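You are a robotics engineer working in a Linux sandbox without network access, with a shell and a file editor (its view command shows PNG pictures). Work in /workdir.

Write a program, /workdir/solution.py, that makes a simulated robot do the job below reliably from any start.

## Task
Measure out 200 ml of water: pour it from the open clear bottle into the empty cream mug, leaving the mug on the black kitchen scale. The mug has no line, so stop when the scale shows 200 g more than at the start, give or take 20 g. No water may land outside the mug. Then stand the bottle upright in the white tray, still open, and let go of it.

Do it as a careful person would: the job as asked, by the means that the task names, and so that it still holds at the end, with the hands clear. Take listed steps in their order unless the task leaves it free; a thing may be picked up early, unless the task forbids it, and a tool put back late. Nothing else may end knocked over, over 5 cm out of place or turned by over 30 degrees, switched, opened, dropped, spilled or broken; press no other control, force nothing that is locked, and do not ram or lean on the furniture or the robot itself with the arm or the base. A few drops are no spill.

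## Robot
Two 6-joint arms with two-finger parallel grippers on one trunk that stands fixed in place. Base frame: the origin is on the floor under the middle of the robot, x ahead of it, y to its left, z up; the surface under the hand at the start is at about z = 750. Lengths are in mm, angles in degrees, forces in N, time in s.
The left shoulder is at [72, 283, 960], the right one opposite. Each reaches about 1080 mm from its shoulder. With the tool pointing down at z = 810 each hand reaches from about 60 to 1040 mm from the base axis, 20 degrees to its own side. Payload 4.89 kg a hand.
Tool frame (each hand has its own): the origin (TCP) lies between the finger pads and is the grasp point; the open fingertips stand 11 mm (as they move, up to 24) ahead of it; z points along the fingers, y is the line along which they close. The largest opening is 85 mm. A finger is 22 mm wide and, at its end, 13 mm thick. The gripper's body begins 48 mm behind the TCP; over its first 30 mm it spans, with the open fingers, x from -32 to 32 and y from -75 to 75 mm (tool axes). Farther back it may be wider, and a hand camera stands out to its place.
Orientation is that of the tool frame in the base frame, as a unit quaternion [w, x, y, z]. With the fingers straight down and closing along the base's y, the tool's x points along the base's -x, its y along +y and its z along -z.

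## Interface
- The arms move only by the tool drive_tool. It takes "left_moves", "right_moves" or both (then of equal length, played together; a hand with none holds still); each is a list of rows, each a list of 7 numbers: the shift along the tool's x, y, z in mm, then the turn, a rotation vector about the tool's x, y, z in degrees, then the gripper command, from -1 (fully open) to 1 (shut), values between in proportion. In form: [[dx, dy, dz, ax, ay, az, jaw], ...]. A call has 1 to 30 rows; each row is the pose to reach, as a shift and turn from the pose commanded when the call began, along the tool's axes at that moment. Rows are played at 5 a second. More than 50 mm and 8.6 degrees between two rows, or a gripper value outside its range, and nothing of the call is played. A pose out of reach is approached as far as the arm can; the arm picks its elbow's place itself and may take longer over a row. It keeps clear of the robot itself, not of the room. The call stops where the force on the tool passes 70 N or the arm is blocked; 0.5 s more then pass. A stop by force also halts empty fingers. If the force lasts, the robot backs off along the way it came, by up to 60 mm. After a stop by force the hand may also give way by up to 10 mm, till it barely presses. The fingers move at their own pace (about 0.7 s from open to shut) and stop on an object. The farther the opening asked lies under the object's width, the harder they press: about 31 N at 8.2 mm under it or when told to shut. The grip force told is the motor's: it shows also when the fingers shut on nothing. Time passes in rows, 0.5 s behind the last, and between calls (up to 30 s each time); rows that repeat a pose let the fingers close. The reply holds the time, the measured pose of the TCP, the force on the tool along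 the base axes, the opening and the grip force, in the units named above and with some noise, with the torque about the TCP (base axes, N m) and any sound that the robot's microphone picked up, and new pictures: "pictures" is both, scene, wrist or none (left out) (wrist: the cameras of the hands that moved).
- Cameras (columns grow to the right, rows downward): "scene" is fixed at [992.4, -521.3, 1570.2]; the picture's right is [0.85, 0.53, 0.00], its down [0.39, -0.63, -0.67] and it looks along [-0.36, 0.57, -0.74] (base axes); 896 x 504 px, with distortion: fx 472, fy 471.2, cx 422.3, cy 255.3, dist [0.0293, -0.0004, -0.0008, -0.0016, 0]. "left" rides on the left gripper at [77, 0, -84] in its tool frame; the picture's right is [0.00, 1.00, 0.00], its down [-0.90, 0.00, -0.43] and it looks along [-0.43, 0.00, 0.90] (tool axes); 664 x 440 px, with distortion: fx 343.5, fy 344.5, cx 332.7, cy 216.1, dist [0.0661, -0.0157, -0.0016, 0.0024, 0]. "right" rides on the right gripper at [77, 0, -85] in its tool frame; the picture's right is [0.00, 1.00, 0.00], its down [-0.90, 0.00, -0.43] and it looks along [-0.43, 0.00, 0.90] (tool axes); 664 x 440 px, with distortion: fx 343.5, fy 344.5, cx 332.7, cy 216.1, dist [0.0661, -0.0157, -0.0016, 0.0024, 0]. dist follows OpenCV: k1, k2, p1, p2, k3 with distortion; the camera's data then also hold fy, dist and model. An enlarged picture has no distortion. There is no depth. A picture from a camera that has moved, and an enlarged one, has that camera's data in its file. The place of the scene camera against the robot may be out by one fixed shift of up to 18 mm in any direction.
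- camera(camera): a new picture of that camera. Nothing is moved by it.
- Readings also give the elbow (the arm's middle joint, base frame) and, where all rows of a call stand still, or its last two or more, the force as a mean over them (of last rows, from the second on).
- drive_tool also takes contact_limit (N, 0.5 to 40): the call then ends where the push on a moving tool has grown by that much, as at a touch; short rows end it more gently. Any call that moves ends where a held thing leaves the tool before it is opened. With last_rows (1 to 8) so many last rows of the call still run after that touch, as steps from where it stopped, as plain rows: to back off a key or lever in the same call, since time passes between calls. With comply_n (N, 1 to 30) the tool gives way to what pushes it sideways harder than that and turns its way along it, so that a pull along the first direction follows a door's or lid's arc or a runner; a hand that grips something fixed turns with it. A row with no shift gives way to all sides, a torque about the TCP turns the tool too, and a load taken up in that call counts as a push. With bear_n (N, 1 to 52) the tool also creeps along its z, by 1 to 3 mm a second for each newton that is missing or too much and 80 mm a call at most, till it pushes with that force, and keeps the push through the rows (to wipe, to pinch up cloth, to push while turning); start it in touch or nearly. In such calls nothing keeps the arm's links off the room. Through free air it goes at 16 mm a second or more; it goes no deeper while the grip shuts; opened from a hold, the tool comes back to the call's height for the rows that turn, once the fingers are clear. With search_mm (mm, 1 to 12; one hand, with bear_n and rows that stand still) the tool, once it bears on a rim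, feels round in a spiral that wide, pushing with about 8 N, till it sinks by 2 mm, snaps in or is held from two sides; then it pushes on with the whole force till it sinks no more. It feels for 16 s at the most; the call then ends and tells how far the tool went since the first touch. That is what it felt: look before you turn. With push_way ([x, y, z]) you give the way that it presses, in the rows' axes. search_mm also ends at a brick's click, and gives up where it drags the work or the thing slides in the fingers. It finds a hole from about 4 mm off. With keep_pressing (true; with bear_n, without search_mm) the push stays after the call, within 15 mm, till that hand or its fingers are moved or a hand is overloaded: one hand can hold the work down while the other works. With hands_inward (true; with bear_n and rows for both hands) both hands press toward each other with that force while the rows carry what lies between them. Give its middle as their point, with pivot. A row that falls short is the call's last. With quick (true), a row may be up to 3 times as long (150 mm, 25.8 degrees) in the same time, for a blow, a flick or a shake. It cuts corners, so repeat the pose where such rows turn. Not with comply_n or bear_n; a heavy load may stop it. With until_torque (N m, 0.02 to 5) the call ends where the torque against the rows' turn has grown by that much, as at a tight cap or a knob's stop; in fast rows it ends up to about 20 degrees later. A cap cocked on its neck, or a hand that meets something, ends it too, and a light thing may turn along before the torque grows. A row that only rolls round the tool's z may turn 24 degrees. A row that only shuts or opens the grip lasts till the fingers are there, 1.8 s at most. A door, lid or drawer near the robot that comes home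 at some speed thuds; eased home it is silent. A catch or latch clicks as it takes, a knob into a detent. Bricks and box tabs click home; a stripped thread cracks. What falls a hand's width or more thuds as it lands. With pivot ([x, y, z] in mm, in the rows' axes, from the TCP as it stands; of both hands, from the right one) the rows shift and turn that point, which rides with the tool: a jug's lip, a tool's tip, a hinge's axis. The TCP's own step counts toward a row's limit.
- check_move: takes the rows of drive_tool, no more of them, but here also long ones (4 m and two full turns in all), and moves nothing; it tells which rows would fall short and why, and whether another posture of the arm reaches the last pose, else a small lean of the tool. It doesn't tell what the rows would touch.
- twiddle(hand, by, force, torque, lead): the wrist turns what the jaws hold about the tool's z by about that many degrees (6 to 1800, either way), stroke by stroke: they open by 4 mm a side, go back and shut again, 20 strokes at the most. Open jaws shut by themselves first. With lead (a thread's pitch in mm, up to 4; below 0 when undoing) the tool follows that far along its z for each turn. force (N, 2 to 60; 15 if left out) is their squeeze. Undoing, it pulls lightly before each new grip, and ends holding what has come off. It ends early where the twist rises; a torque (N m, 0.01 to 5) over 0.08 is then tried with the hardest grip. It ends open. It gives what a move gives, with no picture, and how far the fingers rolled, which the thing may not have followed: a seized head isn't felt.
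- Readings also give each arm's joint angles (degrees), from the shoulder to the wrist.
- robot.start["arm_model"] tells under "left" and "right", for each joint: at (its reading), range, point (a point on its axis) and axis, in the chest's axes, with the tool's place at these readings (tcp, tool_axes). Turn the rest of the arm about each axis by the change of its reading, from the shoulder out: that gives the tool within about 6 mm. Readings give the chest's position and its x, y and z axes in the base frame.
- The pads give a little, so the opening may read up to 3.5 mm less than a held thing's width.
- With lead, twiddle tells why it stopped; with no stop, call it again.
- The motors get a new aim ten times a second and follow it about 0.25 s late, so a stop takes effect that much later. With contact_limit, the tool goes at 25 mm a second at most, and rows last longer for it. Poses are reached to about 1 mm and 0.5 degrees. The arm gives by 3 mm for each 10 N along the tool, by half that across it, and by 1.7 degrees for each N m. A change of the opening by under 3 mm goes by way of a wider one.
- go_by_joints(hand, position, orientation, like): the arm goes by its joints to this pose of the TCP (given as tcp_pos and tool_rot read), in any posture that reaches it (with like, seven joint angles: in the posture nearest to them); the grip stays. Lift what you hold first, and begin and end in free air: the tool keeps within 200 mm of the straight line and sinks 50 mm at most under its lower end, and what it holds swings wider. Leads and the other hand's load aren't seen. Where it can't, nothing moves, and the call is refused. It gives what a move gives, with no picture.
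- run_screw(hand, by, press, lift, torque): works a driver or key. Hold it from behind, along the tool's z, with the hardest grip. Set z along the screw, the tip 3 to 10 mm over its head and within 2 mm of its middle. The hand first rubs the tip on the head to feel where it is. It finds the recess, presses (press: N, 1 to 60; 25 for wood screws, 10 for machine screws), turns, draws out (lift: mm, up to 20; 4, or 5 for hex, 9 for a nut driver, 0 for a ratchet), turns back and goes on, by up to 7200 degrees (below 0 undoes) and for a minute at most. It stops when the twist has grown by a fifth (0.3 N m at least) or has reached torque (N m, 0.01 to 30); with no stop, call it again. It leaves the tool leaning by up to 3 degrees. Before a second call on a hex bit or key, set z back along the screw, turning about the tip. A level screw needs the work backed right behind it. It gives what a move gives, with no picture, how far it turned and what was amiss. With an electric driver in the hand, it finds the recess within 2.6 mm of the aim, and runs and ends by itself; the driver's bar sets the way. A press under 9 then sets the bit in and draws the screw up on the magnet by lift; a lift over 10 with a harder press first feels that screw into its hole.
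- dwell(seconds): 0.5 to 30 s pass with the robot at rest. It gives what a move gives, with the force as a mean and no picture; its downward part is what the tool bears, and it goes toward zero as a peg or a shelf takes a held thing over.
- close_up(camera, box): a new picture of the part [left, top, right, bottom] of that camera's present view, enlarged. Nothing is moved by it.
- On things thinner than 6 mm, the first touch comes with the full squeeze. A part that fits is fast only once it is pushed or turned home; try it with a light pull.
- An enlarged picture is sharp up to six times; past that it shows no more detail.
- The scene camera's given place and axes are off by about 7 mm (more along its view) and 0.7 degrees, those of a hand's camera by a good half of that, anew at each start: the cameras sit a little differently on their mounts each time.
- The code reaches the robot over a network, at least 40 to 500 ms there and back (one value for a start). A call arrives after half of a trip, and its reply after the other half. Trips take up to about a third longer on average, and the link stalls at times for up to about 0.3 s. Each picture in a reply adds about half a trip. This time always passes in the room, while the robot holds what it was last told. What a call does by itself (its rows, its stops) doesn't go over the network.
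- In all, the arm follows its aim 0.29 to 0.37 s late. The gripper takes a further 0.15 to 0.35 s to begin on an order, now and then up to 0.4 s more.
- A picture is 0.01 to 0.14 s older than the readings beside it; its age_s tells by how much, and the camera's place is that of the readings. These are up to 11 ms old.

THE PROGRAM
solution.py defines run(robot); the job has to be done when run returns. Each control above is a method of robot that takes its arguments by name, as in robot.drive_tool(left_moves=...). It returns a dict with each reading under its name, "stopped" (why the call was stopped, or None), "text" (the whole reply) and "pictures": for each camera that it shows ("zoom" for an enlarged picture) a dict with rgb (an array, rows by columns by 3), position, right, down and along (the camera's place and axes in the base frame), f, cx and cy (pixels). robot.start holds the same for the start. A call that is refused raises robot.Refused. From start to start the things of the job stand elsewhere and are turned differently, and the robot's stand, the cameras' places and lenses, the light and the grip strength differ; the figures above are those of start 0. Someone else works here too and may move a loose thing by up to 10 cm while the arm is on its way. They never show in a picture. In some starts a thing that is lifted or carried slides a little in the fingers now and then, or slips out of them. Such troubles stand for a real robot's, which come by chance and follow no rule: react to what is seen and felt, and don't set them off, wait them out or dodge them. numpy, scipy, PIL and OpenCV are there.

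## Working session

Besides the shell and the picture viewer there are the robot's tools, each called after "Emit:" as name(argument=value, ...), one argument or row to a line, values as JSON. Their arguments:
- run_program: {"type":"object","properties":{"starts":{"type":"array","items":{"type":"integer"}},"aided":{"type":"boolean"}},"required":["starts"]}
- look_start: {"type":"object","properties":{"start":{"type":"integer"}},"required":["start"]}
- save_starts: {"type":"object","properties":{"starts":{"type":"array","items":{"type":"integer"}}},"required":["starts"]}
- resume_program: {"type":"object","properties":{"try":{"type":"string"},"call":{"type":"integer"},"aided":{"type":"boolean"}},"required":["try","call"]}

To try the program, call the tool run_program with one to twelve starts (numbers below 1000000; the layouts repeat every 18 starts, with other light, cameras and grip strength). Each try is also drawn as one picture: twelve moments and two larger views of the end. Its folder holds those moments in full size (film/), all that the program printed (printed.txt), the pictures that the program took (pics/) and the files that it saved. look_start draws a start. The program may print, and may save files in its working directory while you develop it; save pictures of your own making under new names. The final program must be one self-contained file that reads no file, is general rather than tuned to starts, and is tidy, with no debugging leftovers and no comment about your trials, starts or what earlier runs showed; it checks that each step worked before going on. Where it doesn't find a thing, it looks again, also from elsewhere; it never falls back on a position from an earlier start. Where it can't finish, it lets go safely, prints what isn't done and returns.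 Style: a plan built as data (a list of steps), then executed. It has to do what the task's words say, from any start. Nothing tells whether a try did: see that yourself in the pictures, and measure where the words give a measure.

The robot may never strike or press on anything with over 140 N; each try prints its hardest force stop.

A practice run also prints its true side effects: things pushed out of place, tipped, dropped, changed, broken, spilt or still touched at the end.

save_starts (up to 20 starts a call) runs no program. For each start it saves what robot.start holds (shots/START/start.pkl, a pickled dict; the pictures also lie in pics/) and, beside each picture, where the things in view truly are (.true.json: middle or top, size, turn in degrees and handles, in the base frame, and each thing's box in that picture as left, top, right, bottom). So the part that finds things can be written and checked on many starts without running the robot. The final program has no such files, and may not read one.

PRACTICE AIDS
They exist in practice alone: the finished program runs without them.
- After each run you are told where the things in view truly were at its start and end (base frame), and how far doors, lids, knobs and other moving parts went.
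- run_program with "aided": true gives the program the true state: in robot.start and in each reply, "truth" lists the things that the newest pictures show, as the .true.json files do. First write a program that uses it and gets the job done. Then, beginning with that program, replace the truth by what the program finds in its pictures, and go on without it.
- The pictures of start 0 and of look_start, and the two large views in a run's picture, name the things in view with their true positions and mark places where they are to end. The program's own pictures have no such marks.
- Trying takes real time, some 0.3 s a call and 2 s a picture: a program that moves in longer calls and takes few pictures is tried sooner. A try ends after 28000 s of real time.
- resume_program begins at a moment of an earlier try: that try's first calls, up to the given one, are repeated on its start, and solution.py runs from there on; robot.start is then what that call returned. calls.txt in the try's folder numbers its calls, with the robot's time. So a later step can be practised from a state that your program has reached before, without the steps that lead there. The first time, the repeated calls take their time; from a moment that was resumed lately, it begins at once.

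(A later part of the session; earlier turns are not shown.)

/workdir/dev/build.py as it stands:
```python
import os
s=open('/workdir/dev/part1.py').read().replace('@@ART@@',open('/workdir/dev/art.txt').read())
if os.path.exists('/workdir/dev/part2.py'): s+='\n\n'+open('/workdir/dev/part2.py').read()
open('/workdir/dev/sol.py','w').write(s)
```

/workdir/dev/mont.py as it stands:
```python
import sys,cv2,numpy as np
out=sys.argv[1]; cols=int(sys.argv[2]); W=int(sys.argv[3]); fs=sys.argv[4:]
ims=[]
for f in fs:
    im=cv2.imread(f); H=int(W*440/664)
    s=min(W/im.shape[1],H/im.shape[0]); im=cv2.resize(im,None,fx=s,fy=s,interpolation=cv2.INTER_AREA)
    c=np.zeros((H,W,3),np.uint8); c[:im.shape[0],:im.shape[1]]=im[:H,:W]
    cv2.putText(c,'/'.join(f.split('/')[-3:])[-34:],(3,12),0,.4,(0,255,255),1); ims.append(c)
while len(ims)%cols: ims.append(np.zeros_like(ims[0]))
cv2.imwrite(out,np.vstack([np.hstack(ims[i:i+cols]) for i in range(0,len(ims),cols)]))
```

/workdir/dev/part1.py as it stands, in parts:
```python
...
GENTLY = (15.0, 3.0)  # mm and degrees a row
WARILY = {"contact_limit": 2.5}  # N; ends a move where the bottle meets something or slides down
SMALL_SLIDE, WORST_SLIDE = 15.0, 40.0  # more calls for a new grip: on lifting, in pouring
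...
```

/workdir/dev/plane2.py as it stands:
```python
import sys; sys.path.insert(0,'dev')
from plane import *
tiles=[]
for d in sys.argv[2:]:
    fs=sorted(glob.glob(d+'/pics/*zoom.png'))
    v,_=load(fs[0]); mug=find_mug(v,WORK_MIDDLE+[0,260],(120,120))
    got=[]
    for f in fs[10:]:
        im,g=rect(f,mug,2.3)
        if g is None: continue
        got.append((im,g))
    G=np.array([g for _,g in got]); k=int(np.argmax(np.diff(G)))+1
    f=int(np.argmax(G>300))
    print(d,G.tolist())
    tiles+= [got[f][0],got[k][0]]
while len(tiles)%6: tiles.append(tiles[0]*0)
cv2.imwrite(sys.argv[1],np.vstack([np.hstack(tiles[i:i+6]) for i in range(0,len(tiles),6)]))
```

```bash
cd /workdir && fs=""; for d in runs/018_start*; do fs="$fs $(ls $d/pics/*.png | sort | tail -1)"; done; python dev/mont.py dev/end018.png 4 480 $fs; python dev/plane2.py dev/pl.png runs/018_start* ; for d in runs/018_start*; do echo $d; grep -E "guarded|!!" $d/log.txt | cut -c1-130; done | head -120
```

```text
runs/018_start302 [300, 300, 300, 300, 300, 300, 300, 313, 328, 348, 378, 415, 448, 467, 479, 486, 496, 496, 496]
runs/018_start402 [300, 300, 300, 300, 300, 300, 300, 306, 320, 338, 361, 394, 434, 462, 478, 491, 500, 500, 500]
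runs/018_start403 [300, 300, 300, 300, 300, 300, 300, 310, 325, 344, 371, 409, 442, 460, 473, 484, 490, 496, 496, 496]
runs/018_start404 [300, 300, 300, 300, 300, 300, 300, 310, 323, 342, 367, 405, 439, 460, 473, 484, 492, 499, 500, 500]
runs/018_start405 [300, 300, 300, 300, 300, 300, 300, 307, 321, 339, 366, 401, 436, 457, 478, 492, 494, 494]
runs/018_start406 [300, 300, 300, 300, 300, 300, 300, 305, 321, 338, 362, 395, 433, 460, 478, 488, 497, 498, 498]
runs/018_start407 [300, 300, 300, 300, 300, 300, 300, 307, 321, 339, 364, 397, 434, 462, 476, 488, 497, 501, 501]
runs/018_start408 [300, 300, 300, 300, 300, 300, 300, 308, 321, 340, 363, 399, 434, 457, 471, 481, 491, 499, 501, 501]
runs/018_start409 [300, 300, 300, 300, 300, 300, 300, 309, 322, 340, 365, 400, 433, 458, 472, 484, 494, 494, 494]
runs/018_start410 [300, 300, 300, 300, 300, 300, 300, 311, 323, 340, 366, 403, 436, 462, 476, 485, 494, 501, 501, 501]
runs/018_start411 [300, 300, 300, 300, 300, 300, 300, 301, 309, 323, 342, 368, 402, 439, 463, 477, 487, 497, 499, 499]
runs/018_start412 [300, 300, 300, 300, 300, 300, 300, 300, 308, 323, 341, 367, 402, 436, 463, 476, 487, 496, 497, 497]
runs/018_start302
48.9   guarded 7 F [0.0, -0.1, -5.0] [0.3, -0.2, -4.6] w 61.1 20.6  [847.6, 70.0, 881.9]
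60.1   guarded 21 F [-0.3, -1.1, -4.4] [-1.0, -0.2, -5.6] w 61.4 20.5  [839.7, 131.1, 898.9]
107.6   guarded 21 F [0.2, 0.4, -2.7] [-0.7, 0.3, -3.4] w 61.4 20.1  [847.4, 68.0, 881.7]
117.0   guarded 15 F [0.5, -0.3, -2.7] [0.3, -0.1, -3.0] w 60.8 19.5  [862.8, -61.7, 882.0]
126.1   guarded 15 F [0.0, 0.5, -2.9] [0.1, 1.3, -2.2] w 60.8 19.3  [879.9, -191.8, 882.4]
135.1   guarded 22 F [0.2, -0.6, -2.5] [0.6, -0.3, -0.1] w 60.8 19.8 stopped in row 14  [880.2, -191.5, 845.5]
runs/018_start402
43.2   guarded 15 F [0.6, -0.4, -5.3] [-0.4, 0.2, -5.1] w 60.0 20.5  [855.9, -31.5, 882.4]
53.1   guarded 21 F [-0.1, 0.0, -4.6] [0.2, 0.4, -4.3] w 60.6 21.4  [847.0, 32.2, 903.6]
91.0   guarded 21 F [0.3, 0.5, -2.2] [1.4, -0.8, -3.3] w 59.9 20.6  [856.2, -31.9, 885.1]
98.2   guarded 12 F [-0.1, 0.3, -2.8] [0.3, 0.1, -3.5] w 59.9 20.0  [846.9, -133.9, 879.4]
105.0   guarded 12 F [0.3, -0.1, -2.6] [0.1, 0.3, -2.6] w 59.9 20.0  [837.3, -233.8, 880.7]
111.8   guarded 12 F [-0.3, -0.9, -2.7] [0.2, -1.2, -2.1] w 59.9 20.8  [827.2, -336.1, 880.3]
119.1   guarded 22 F [-0.1, 0.3, -2.2] [0.2, -0.2, 0.5] w 59.9 20.4 stopped in row 14  [828.6, -335.7, 844.4]
runs/018_start403
44.0   guarded 15 F [0.1, 0.8, -4.2] [-0.2, 0.0, -4.6] w 59.1 40.1 stopped in row 6 ( [752.3, -35.0, 882.0]
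51.1   guarded 12 F [0.7, -0.3, -4.9] [0.3, 0.2, -4.6] w 59.1 40.1  [860.8, -31.2, 881.7]
62.0   guarded 21 F [-0.4, 0.0, -4.5] [-1.5, 0.3, -4.1] w 59.1 39.7  [852.8, 33.3, 903.6]
108.3   guarded 21 F [-1.2, 0.7, -2.2] [0.2, -0.1, -2.8] w 59.1 38.4  [860.0, -30.5, 885.1]
116.0   guarded 12 F [0.2, 0.7, -2.0] [-0.5, 0.2, -2.6] w 58.0 36.2  [841.4, -131.7, 885.4]
123.3   guarded 12 F [0.6, 0.0, -2.5] [0.0, 0.1, -2.4] w 58.0 36.3  [822.9, -232.3, 885.8]
130.6   guarded 12 F [0.4, -0.8, -2.3] [-0.4, 0.3, -3.1] w 58.1 35.1  [804.5, -332.1, 885.8]
138.7   guarded 22 F [0.1, 0.5, -2.3] [0.0, -0.8, 0.7] w 58.1 34.7 stopped in row 14  [805.4, -332.3, 848.9]
runs/018_start404
43.8   guarded 12 F [-0.3, 0.4, -4.6] [-0.1, 0.3, -4.0] w 59.1 43.3  [857.0, -31.3, 881.6]
54.1   guarded 21 F [-0.3, 0.3, -4.1] [0.2, -0.9, -4.6] w 59.1 43.4  [846.0, 32.2, 902.5]
94.5   guarded 21 F [0.5, 0.2, -3.4] [0.1, 0.9, -3.2] w 59.1 42.9  [854.7, -31.0, 881.5]
102.6   guarded 13 F [0.2, -0.1, -2.3] [0.1, 0.0, -2.7] w 59.1 42.6  [842.8, -146.6, 881.2]
110.3   guarded 13 F [0.4, 0.0, -1.6] [0.0, 0.0, -2.5] w 59.1 42.4  [830.4, -260.6, 880.9]
118.1   guarded 13 F [-0.1, -0.2, -3.1] [0.6, 0.4, -3.1] w 59.1 43.4  [819.6, -375.3, 881.2]
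126.1   guarded 22 F [0.0, 0.1, -2.9] [-0.6, -0.3, 0.0] w 59.1 42.6 stopped in row 15  [820.1, -376.1, 843.8]
runs/018_start405
44.4   guarded 11 F [0.1, -0.1, -4.5] [-0.2, 0.6, -4.6] w 59.7 37.6  [855.5, 69.3, 882.7]
54.9   guarded 21 F [0.2, -0.3, -5.7] [-0.6, -0.1, -4.4] w 59.2 36.4  [842.9, 136.0, 905.9]
98.3   guarded 21 F [-0.4, 0.1, -1.9] [-0.5, 1.1, -2.2] w 58.6 33.4  [855.2, 68.5, 882.3]
105.6   guarded 11 F [0.0, 0.5, -2.0] [0.3, -1.6, -2.7] w 58.6 33.1  [842.9, -27.6, 881.4]
112.5   guarded 11 F [0.1, -0.2, -2.8] [-0.3, 0.2, -2.3] w 58.6 33.0  [832.0, -124.3, 883.1]
119.4   guarded 11 F [-0.8, 0.2, -2.5] [-0.2, -0.1, -2.9] w 58.6 33.3  [818.9, -219.5, 883.5]
127.4   guarded 22 F [0.2, -0.3, -2.7] [0.0, 0.4, 0.6] w 58.6 32.9 stopped in row 15  [820.1, -219.6, 844.5]
runs/018_start406
39.2   guarded 7 F [-0.1, 0.7, -4.8] [0.9, -0.8, -5.0] w 60.0 32.4  [805.1, -31.9, 881.8]
48.9   guarded 21 F [0.2, 0.3, -5.0] [0.0, -0.4, -4.6] w 60.0 32.8  [795.6, 32.3, 903.9]
88.8   guarded 21 F [-0.1, 0.3, -2.2] [-0.5, -0.2, -2.0] w 60.0 31.8  [805.0, -32.2, 882.1]
96.3   guarded 13 F [-0.9, -1.5, -2.9] [-0.6, 0.4, -2.9] w 60.0 32.3  [788.3, -142.0, 881.4]
103.7   guarded 13 F [0.8, -0.1, -2.6] [0.6, 0.8, -1.8] w 60.0 32.4  [772.5, -252.9, 880.4]
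111.4   guarded 22 F [0.3, 0.2, -2.9] [0.3, -0.4, 0.2] w 60.0 31.8 stopped in row 15  [772.2, -252.2, 844.3]
runs/018_start407
42.1   guarded 10 F [-0.2, -0.2, -4.6] [0.2, -0.5, -3.9] w 59.6 37.0  [857.5, -27.9, 881.7]
52.0   guarded 21 F [0.6, -0.2, -5.1] [0.5, -0.4, -4.8] w 59.6 38.0  [852.2, 34.8, 901.2]
89.7   guarded 21 F [0.7, 0.1, -2.3] [-0.2, -0.6, -2.4] w 59.6 37.3  [857.5, -29.2, 880.7]
97.3   guarded 13 F [0.1, -0.2, -1.8] [-0.3, -0.4, -2.7] w 59.6 37.3  [831.1, -139.2, 880.6]
104.8   guarded 13 F [-0.6, -0.5, -2.9] [0.0, 0.5, -2.4] w 59.6 37.3  [802.6, -246.4, 880.1]
112.3   guarded 13 F [0.3, 0.2, -2.0] [0.7, -0.6, -3.1] w 59.6 37.6  [776.1, -356.1, 880.8]
120.0   guarded 22 F [0.1, 0.1, -3.6] [-0.3, 0.3, 0.4] w 59.6 37.1 stopped in row 14  [775.8, -356.6, 844.7]
runs/018_start408
42.9   guarded 11 F [-0.7, 0.6, -3.4] [0.1, 0.5, -4.6] w 59.3 41.9  [853.3, 18.9, 881.1]
52.9   guarded 21 F [-0.2, 0.1, -4.1] [-0.2, 0.1, -4.0] w 59.3 41.5  [840.6, 82.3, 900.7]
94.0   guarded 21 F [0.9, 0.1, -2.6] [0.2, -0.1, -2.5] w 57.9 36.6  [847.7, 18.0, 881.5]
101.2   guarded 11 F [0.2, -1.3, -3.0] [-0.4, -0.1, -2.5] w 57.9 36.8  [836.6, -78.0, 885.0]
107.9   guarded 11 F [0.1, 0.2, -2.2] [0.6, -0.1, -2.3] w 57.9 36.5  [826.6, -175.5, 884.8]
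114.6   guarded 11 F [-0.4, 0.8, -2.3] [-0.6, -0.5, -2.4] w 57.9 36.8  [816.2, -272.7, 886.1]
121.7   guarded 23 F [-0.2, -0.3, -2.3] [1.7, 0.4, 0.4] w 57.9 37.0 stopped in row 12  [816.8, -271.9, 851.2]
runs/018_start409
43.0   guarded 11 F [0.6, -0.4, -4.7] [0.0, -0.9, -4.7] w 58.7 39.3  [857.6, 20.3, 881.7]
53.2   guarded 21 F [-0.6, 0.7, -4.4] [-0.4, -0.1, -5.4] w 58.7 39.8  [848.4, 80.9, 904.6]
94.8   guarded 21 F [0.2, -0.4, -3.3] [-0.6, 0.2, -2.4] w 58.7 39.1  [858.4, 16.6, 883.9]
102.6   guarded 13 F [0.3, 0.9, -2.3] [-0.7, -0.3, -1.3] w 58.7 39.4  [842.9, -92.1, 879.5]
110.1   guarded 13 F [-0.3, -0.4, -2.5] [-0.2, -1.0, -2.9] w 58.7 39.3  [827.8, -202.8, 878.0]
117.7   guarded 13 F [-0.3, -0.7, -2.6] [0.4, -0.5, -2.8] w 58.7 39.3  [811.7, -312.1, 877.1]
125.6   guarded 22 F [-0.2, 0.3, -2.3] [0.0, 0.1, 1.8] w 58.7 39.2 stopped in row 15  [812.4, -311.9, 843.9]
runs/018_start410
41.5   guarded 7 F [0.1, 0.5, -4.4] [-0.1, -0.3, -4.6] w 60.3 33.2  [856.0, 70.9, 882.2]
51.2   guarded 21 F [0.2, 0.2, -4.9] [0.9, 0.5, -4.7] w 60.3 34.5  [846.2, 134.7, 901.4]
90.6   guarded 21 F [-0.7, -0.1, -2.5] [0.0, -0.6, -3.0] w 60.3 33.4  [858.2, 67.8, 881.8]
99.2   guarded 15 F [-0.9, -0.2, -2.3] [-0.4, -0.9, -3.7] w 60.3 32.6  [875.2, -63.5, 882.0]
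107.5   guarded 15 F [-0.4, -0.5, -2.1] [-0.9, -0.1, -2.6] w 60.3 33.1  [891.3, -194.9, 881.9]
115.3   guarded 22 F [0.2, 0.5, -2.1] [-0.7, -0.4, 0.8] w 60.3 32.5 stopped in row 15  [892.0, -196.0, 844.3]
runs/018_start411
40.1   guarded 11 F [-0.1, -0.3, -4.1] [-0.8, 0.5, -0.6] w 60.2 27.9 stopped in row 6 ( [767.3, 32.3, 879.4]
68.6   guarded 19 F [0.4, 0.4, -4.1] [0.4, -0.2, -1.9] w 59.5 27.5 stopped in row 12  [768.9, 29.5, 861.7]
101.7   guarded 11 F [-0.3, -0.1, -4.1] [-0.3, -0.1, -4.3] w 58.8 27.2 stopped in row 9 ( [842.9, 22.9, 880.8]
105.1   guarded 3 F [-0.4, 0.0, -3.4] [-0.7, -0.8, -4.5] w 58.8 27.1  [859.7, 21.6, 884.8]
113.8   guarded 21 F [0.3, 0.2, -5.5] [0.3, -0.1, -4.3] w 58.8 27.4  [854.1, 87.3, 907.9]
155.4   guarded 21 F [0.3, 0.8, -2.6] [-0.4, -0.9, -2.1] w 58.8 26.8  [862.7, 21.4, 886.7]
163.1   guarded 12 F [0.2, 0.7, -3.2] [-0.1, 0.0, -3.1] w 58.8 26.9  [849.5, -81.7, 894.1]
170.4   guarded 12 F [0.0, -0.1, -2.3] [-0.3, 0.5, -1.9] w 58.8 26.3  [835.6, -183.8, 894.6]
178.7   guarded 23 F [-0.3, -0.4, -3.2] [0.4, -0.2, 0.9] w 58.8 26.7 stopped in row 15  [835.6, -184.3, 855.8]
runs/018_start412
39.8   guarded 17 F [-0.4, 0.4, -5.1] [0.5, 0.2, -3.2] w 59.5 30.5 stopped in row 9 ( [837.1, 12.6, 869.4]
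72.2   guarded 8 F [-0.6, 0.4, -5.2] [-0.3, -0.4, -4.1] w 59.2 31.1  [904.5, 16.9, 882.9]
82.5   guarded 21 F [1.1, 0.2, -4.2] [-0.6, -0.4, -4.7] w 59.5 30.9  [897.4, 83.3, 906.0]
124.4   guarded 21 F [-0.7, -1.0, -3.0] [0.1, -0.1, -2.5] w 59.2 30.5  [903.0, 16.1, 884.3]
131.5   guarded 10 F [1.0, 0.4, -2.4] [0.5, 0.5, -2.5] w 59.2 30.6  [868.2, -66.6, 883.2]
138.1   guarded 10 F [-0.6, 0.9, -2.6] [0.0, 0.3, -2.5] w 59.2 30.6  [832.2, -148.2, 883.4]
146.3   guarded 22 F [1.0, -0.3, -3.2] [-0.2, -1.1, 0.6] w 59.2 30.2 stopped in row 15  [833.1, -149.2, 844.8]
```

View /workdir/dev/end018.png

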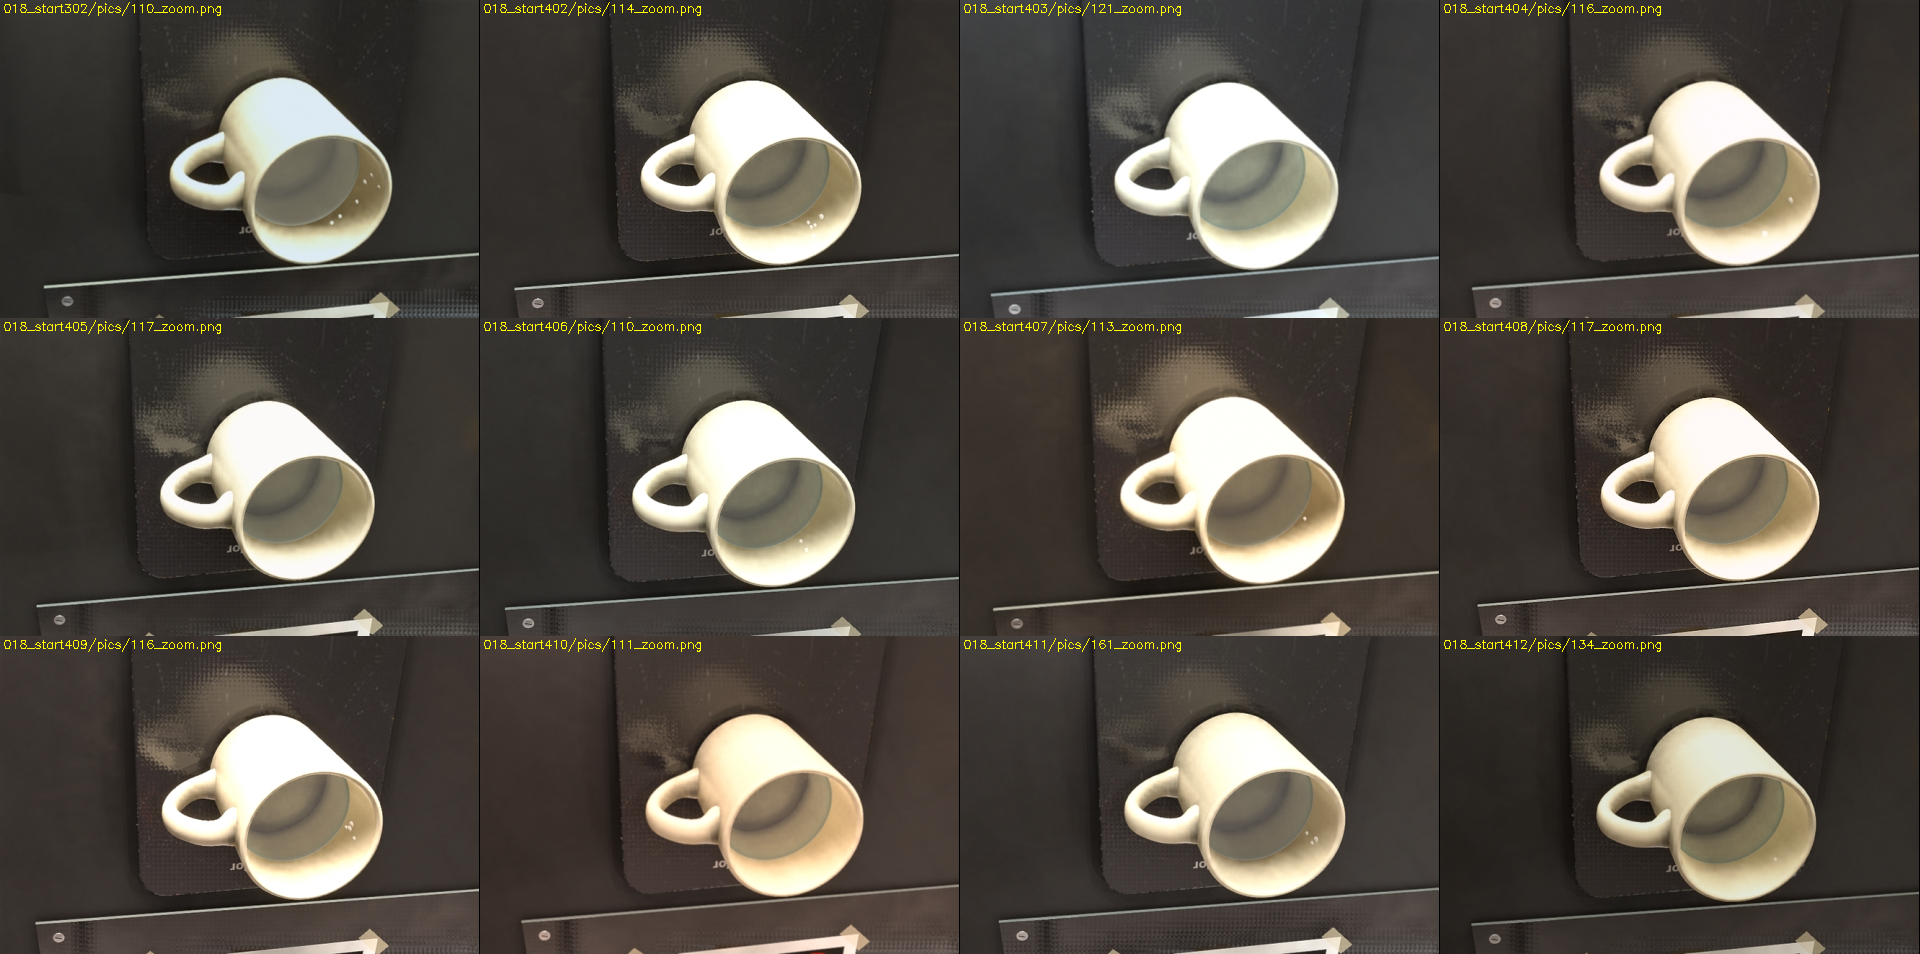

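View /workdir/dev/pl.png

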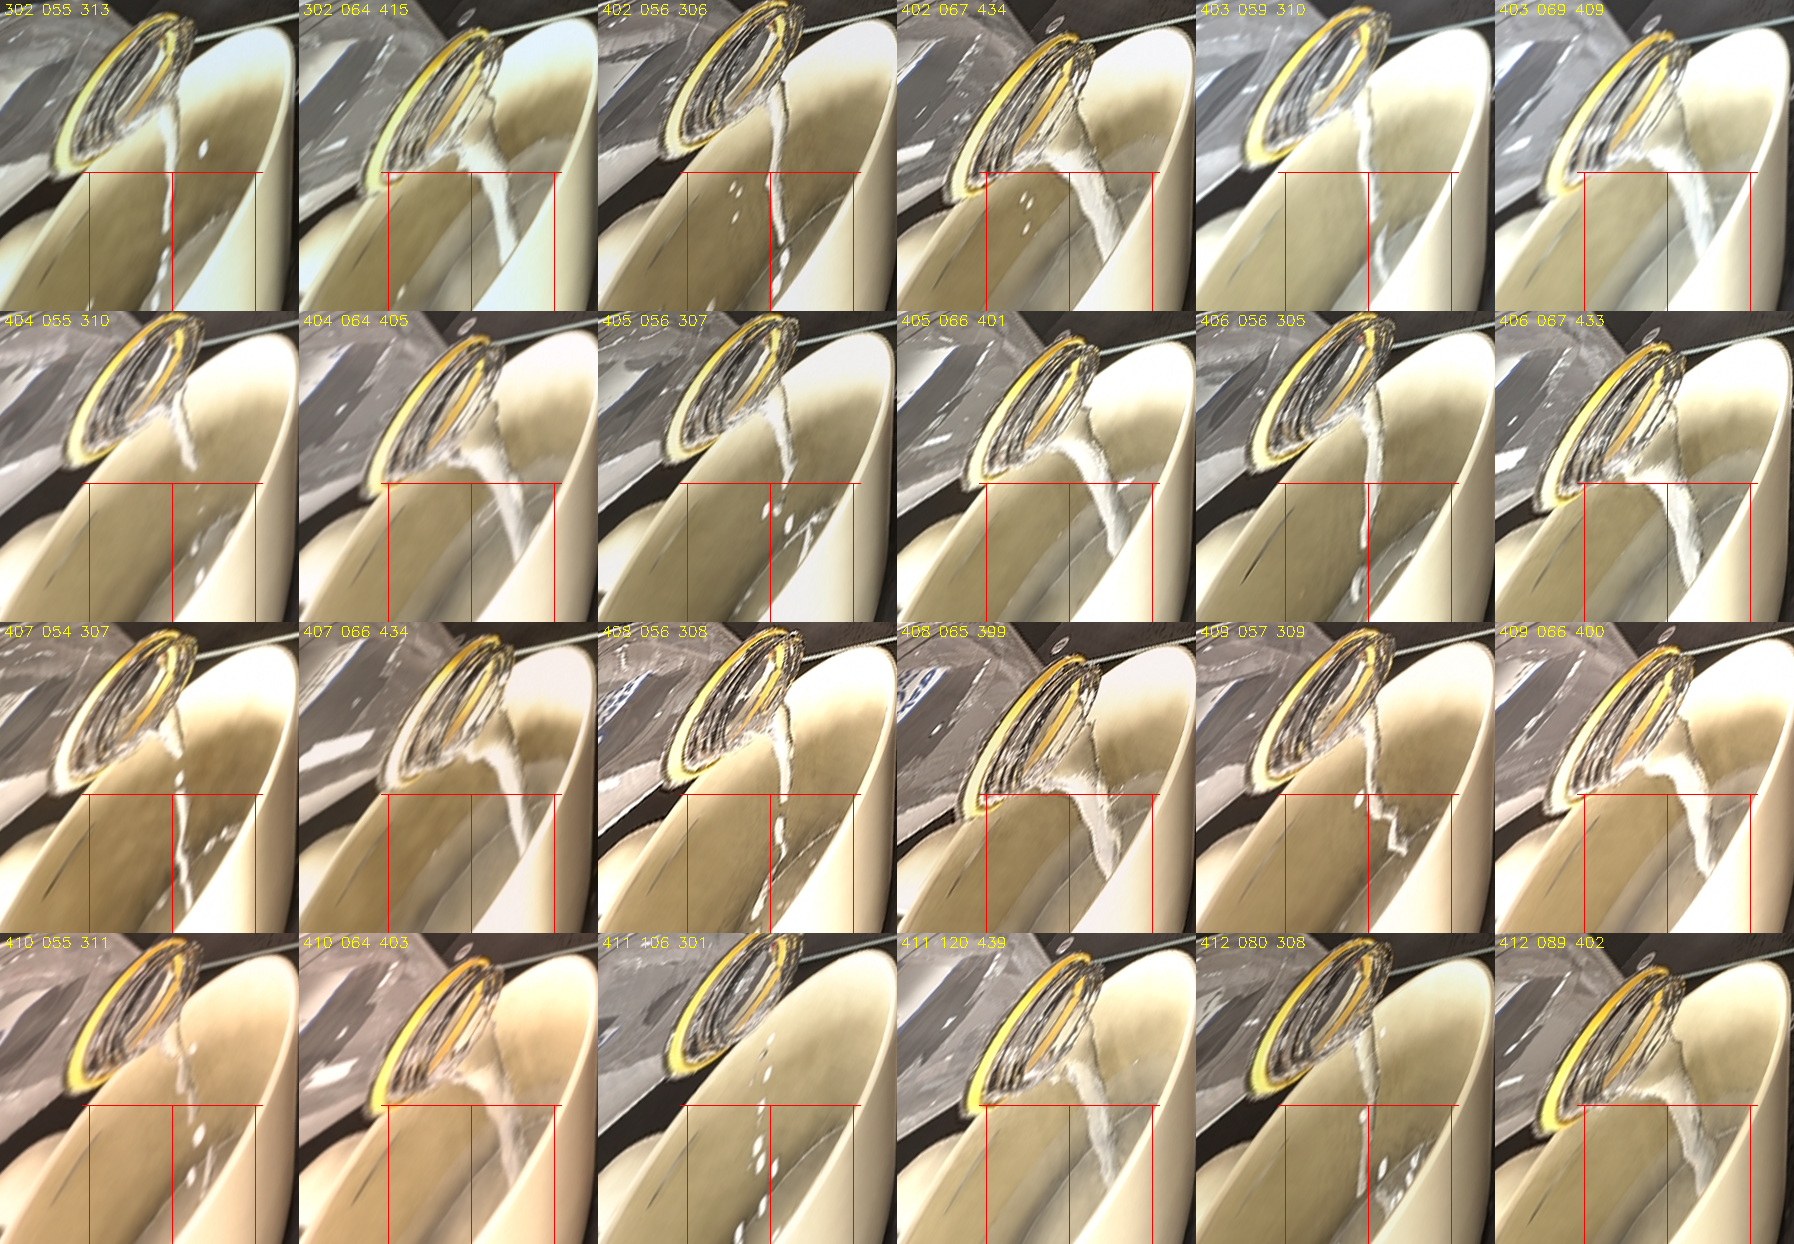

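```bash
cd /workdir && sed -i 's/WARILY = {"contact_limit": 2.5}/WARILY = {"contact_limit": 2.0}/' dev/part1.py && python dev/build.py && cp dev/sol.py solution.py && diff dev/v2_final.py solution.py; awk 'length>100' solution.py | wc -l; grep -v "  pic" runs/018_start403/log.txt | sed -n 8,16p | cut -c1-150; grep -v "  pic" runs/018_start411/log.txt | grep -A6 -B3 "^101.7" | cut -c1-150
```

```text
41c41
< WARILY = {"contact_limit": 2.5}  # N; ends a move where the bottle meets something or slides down
---
> WARILY = {"contact_limit": 2.0}  # N; ends a move where the bottle meets something or slides down
46c46,47
< LIP_BACK = ((0, 30, 45, 55), (170, 90, 35, 9))  # tilts, and the lip's distance from the mug's axis
---
> # Tilts, and how far the lip is short of the mug's axis: least where a thin stream curls back.
> LIP_BACK = ((0, 30, 45, 55, 70, 80), (170, 90, 35, 9, 0, 3))
0
28.4 approach tcp-bottle [-16.2   1.6   7.4] heading 18
31.4 seek_held ring [110.   0.  -4.] foot 0 tilt 0.0 w 59.7 true [110.6  -0.3  -6.8] 0
35.2 seek_held ring [110.   0.  -4.] foot 42 tilt 0.0 w 59.7 true [110.5  -0.3  -6.5] 0
38.1 weigh mug [ 4. -1.] ring [110.   0.  -4.] foot 42 tilt 0.0 w 59.7 true [110.5  -0.3  -6.5] 0 -> 300
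41.2 seek_held ring [110.   0.  -4.] foot 42 tilt 0.0 w 59.7 true [110.5  -0.3  -6.5] 0
44.0   guarded 15 F [0.1, 0.8, -4.2] [-0.2, 0.0, -4.6] w 59.1 40.1 stopped in row 6 ( [752.3, -35.0, 882.0]
45.4 seek_held ring [110.   0.  -4.] foot 42 tilt -0.2 w 59.1 true [108.5   0.2  -6.6] 0
51.1   guarded 12 F [0.7, -0.3, -4.9] [0.3, 0.2, -4.6] w 59.1 40.1  [860.8, -31.2, 881.7]
53.1 seek_held ring [110.   0.  -4.] foot 42 tilt 0.0 w 59.1 true [108.8  -0.   -6.9] 1
91.8 seek_held ring [110.   0.  -4.] foot 42 tilt 0.0 w 58.8 true [109.3   0.2  -4.6] 0
94.4 weigh mug [2.5 0.5] ring [110.   0.  -4.] foot 42 tilt 0.0 w 58.8 true [109.3   0.2  -4.6] 0 -> 300
97.3 seek_held ring [110.   0.  -4.] foot 42 tilt 0.0 w 58.8 true [109.3   0.2  -4.6] 0
101.7   guarded 11 F [-0.3, -0.1, -4.1] [-0.3, -0.1, -4.3] w 58.8 27.2 stopped in row 9 ( [842.9, 22.9, 880.8]
103.3 seek_held ring [107.    0.   -7.5] foot 38 tilt 0.1 w 58.8 true [106.7   0.8  -6.1] 2
105.1   guarded 3 F [-0.4, 0.0, -3.4] [-0.7, -0.8, -4.5] w 58.8 27.1  [859.7, 21.6, 884.8]
105.1 seek_held ring [107.    0.   -7.5] foot 42 tilt -0.0 w 58.8 true [106.7  -0.2  -5.7] 2
107.6 weigh mug [2.5 0.5] ring [107.    0.   -7.5] foot 42 tilt -0.0 w 58.8 true [106.7   0.8  -5.8] 2 -> 300
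113.8   guarded 21 F [0.3, 0.2, -5.5] [0.3, -0.1, -4.3] w 58.8 27.4  [854.1, 87.3, 907.9]
115.2 weigh mug [2.5 0.5] ring [107.    0.   -7.5] foot 109 tilt 58.5 w 58.8 true [106.3  -0.1  -6.1] 59 -> 300
```

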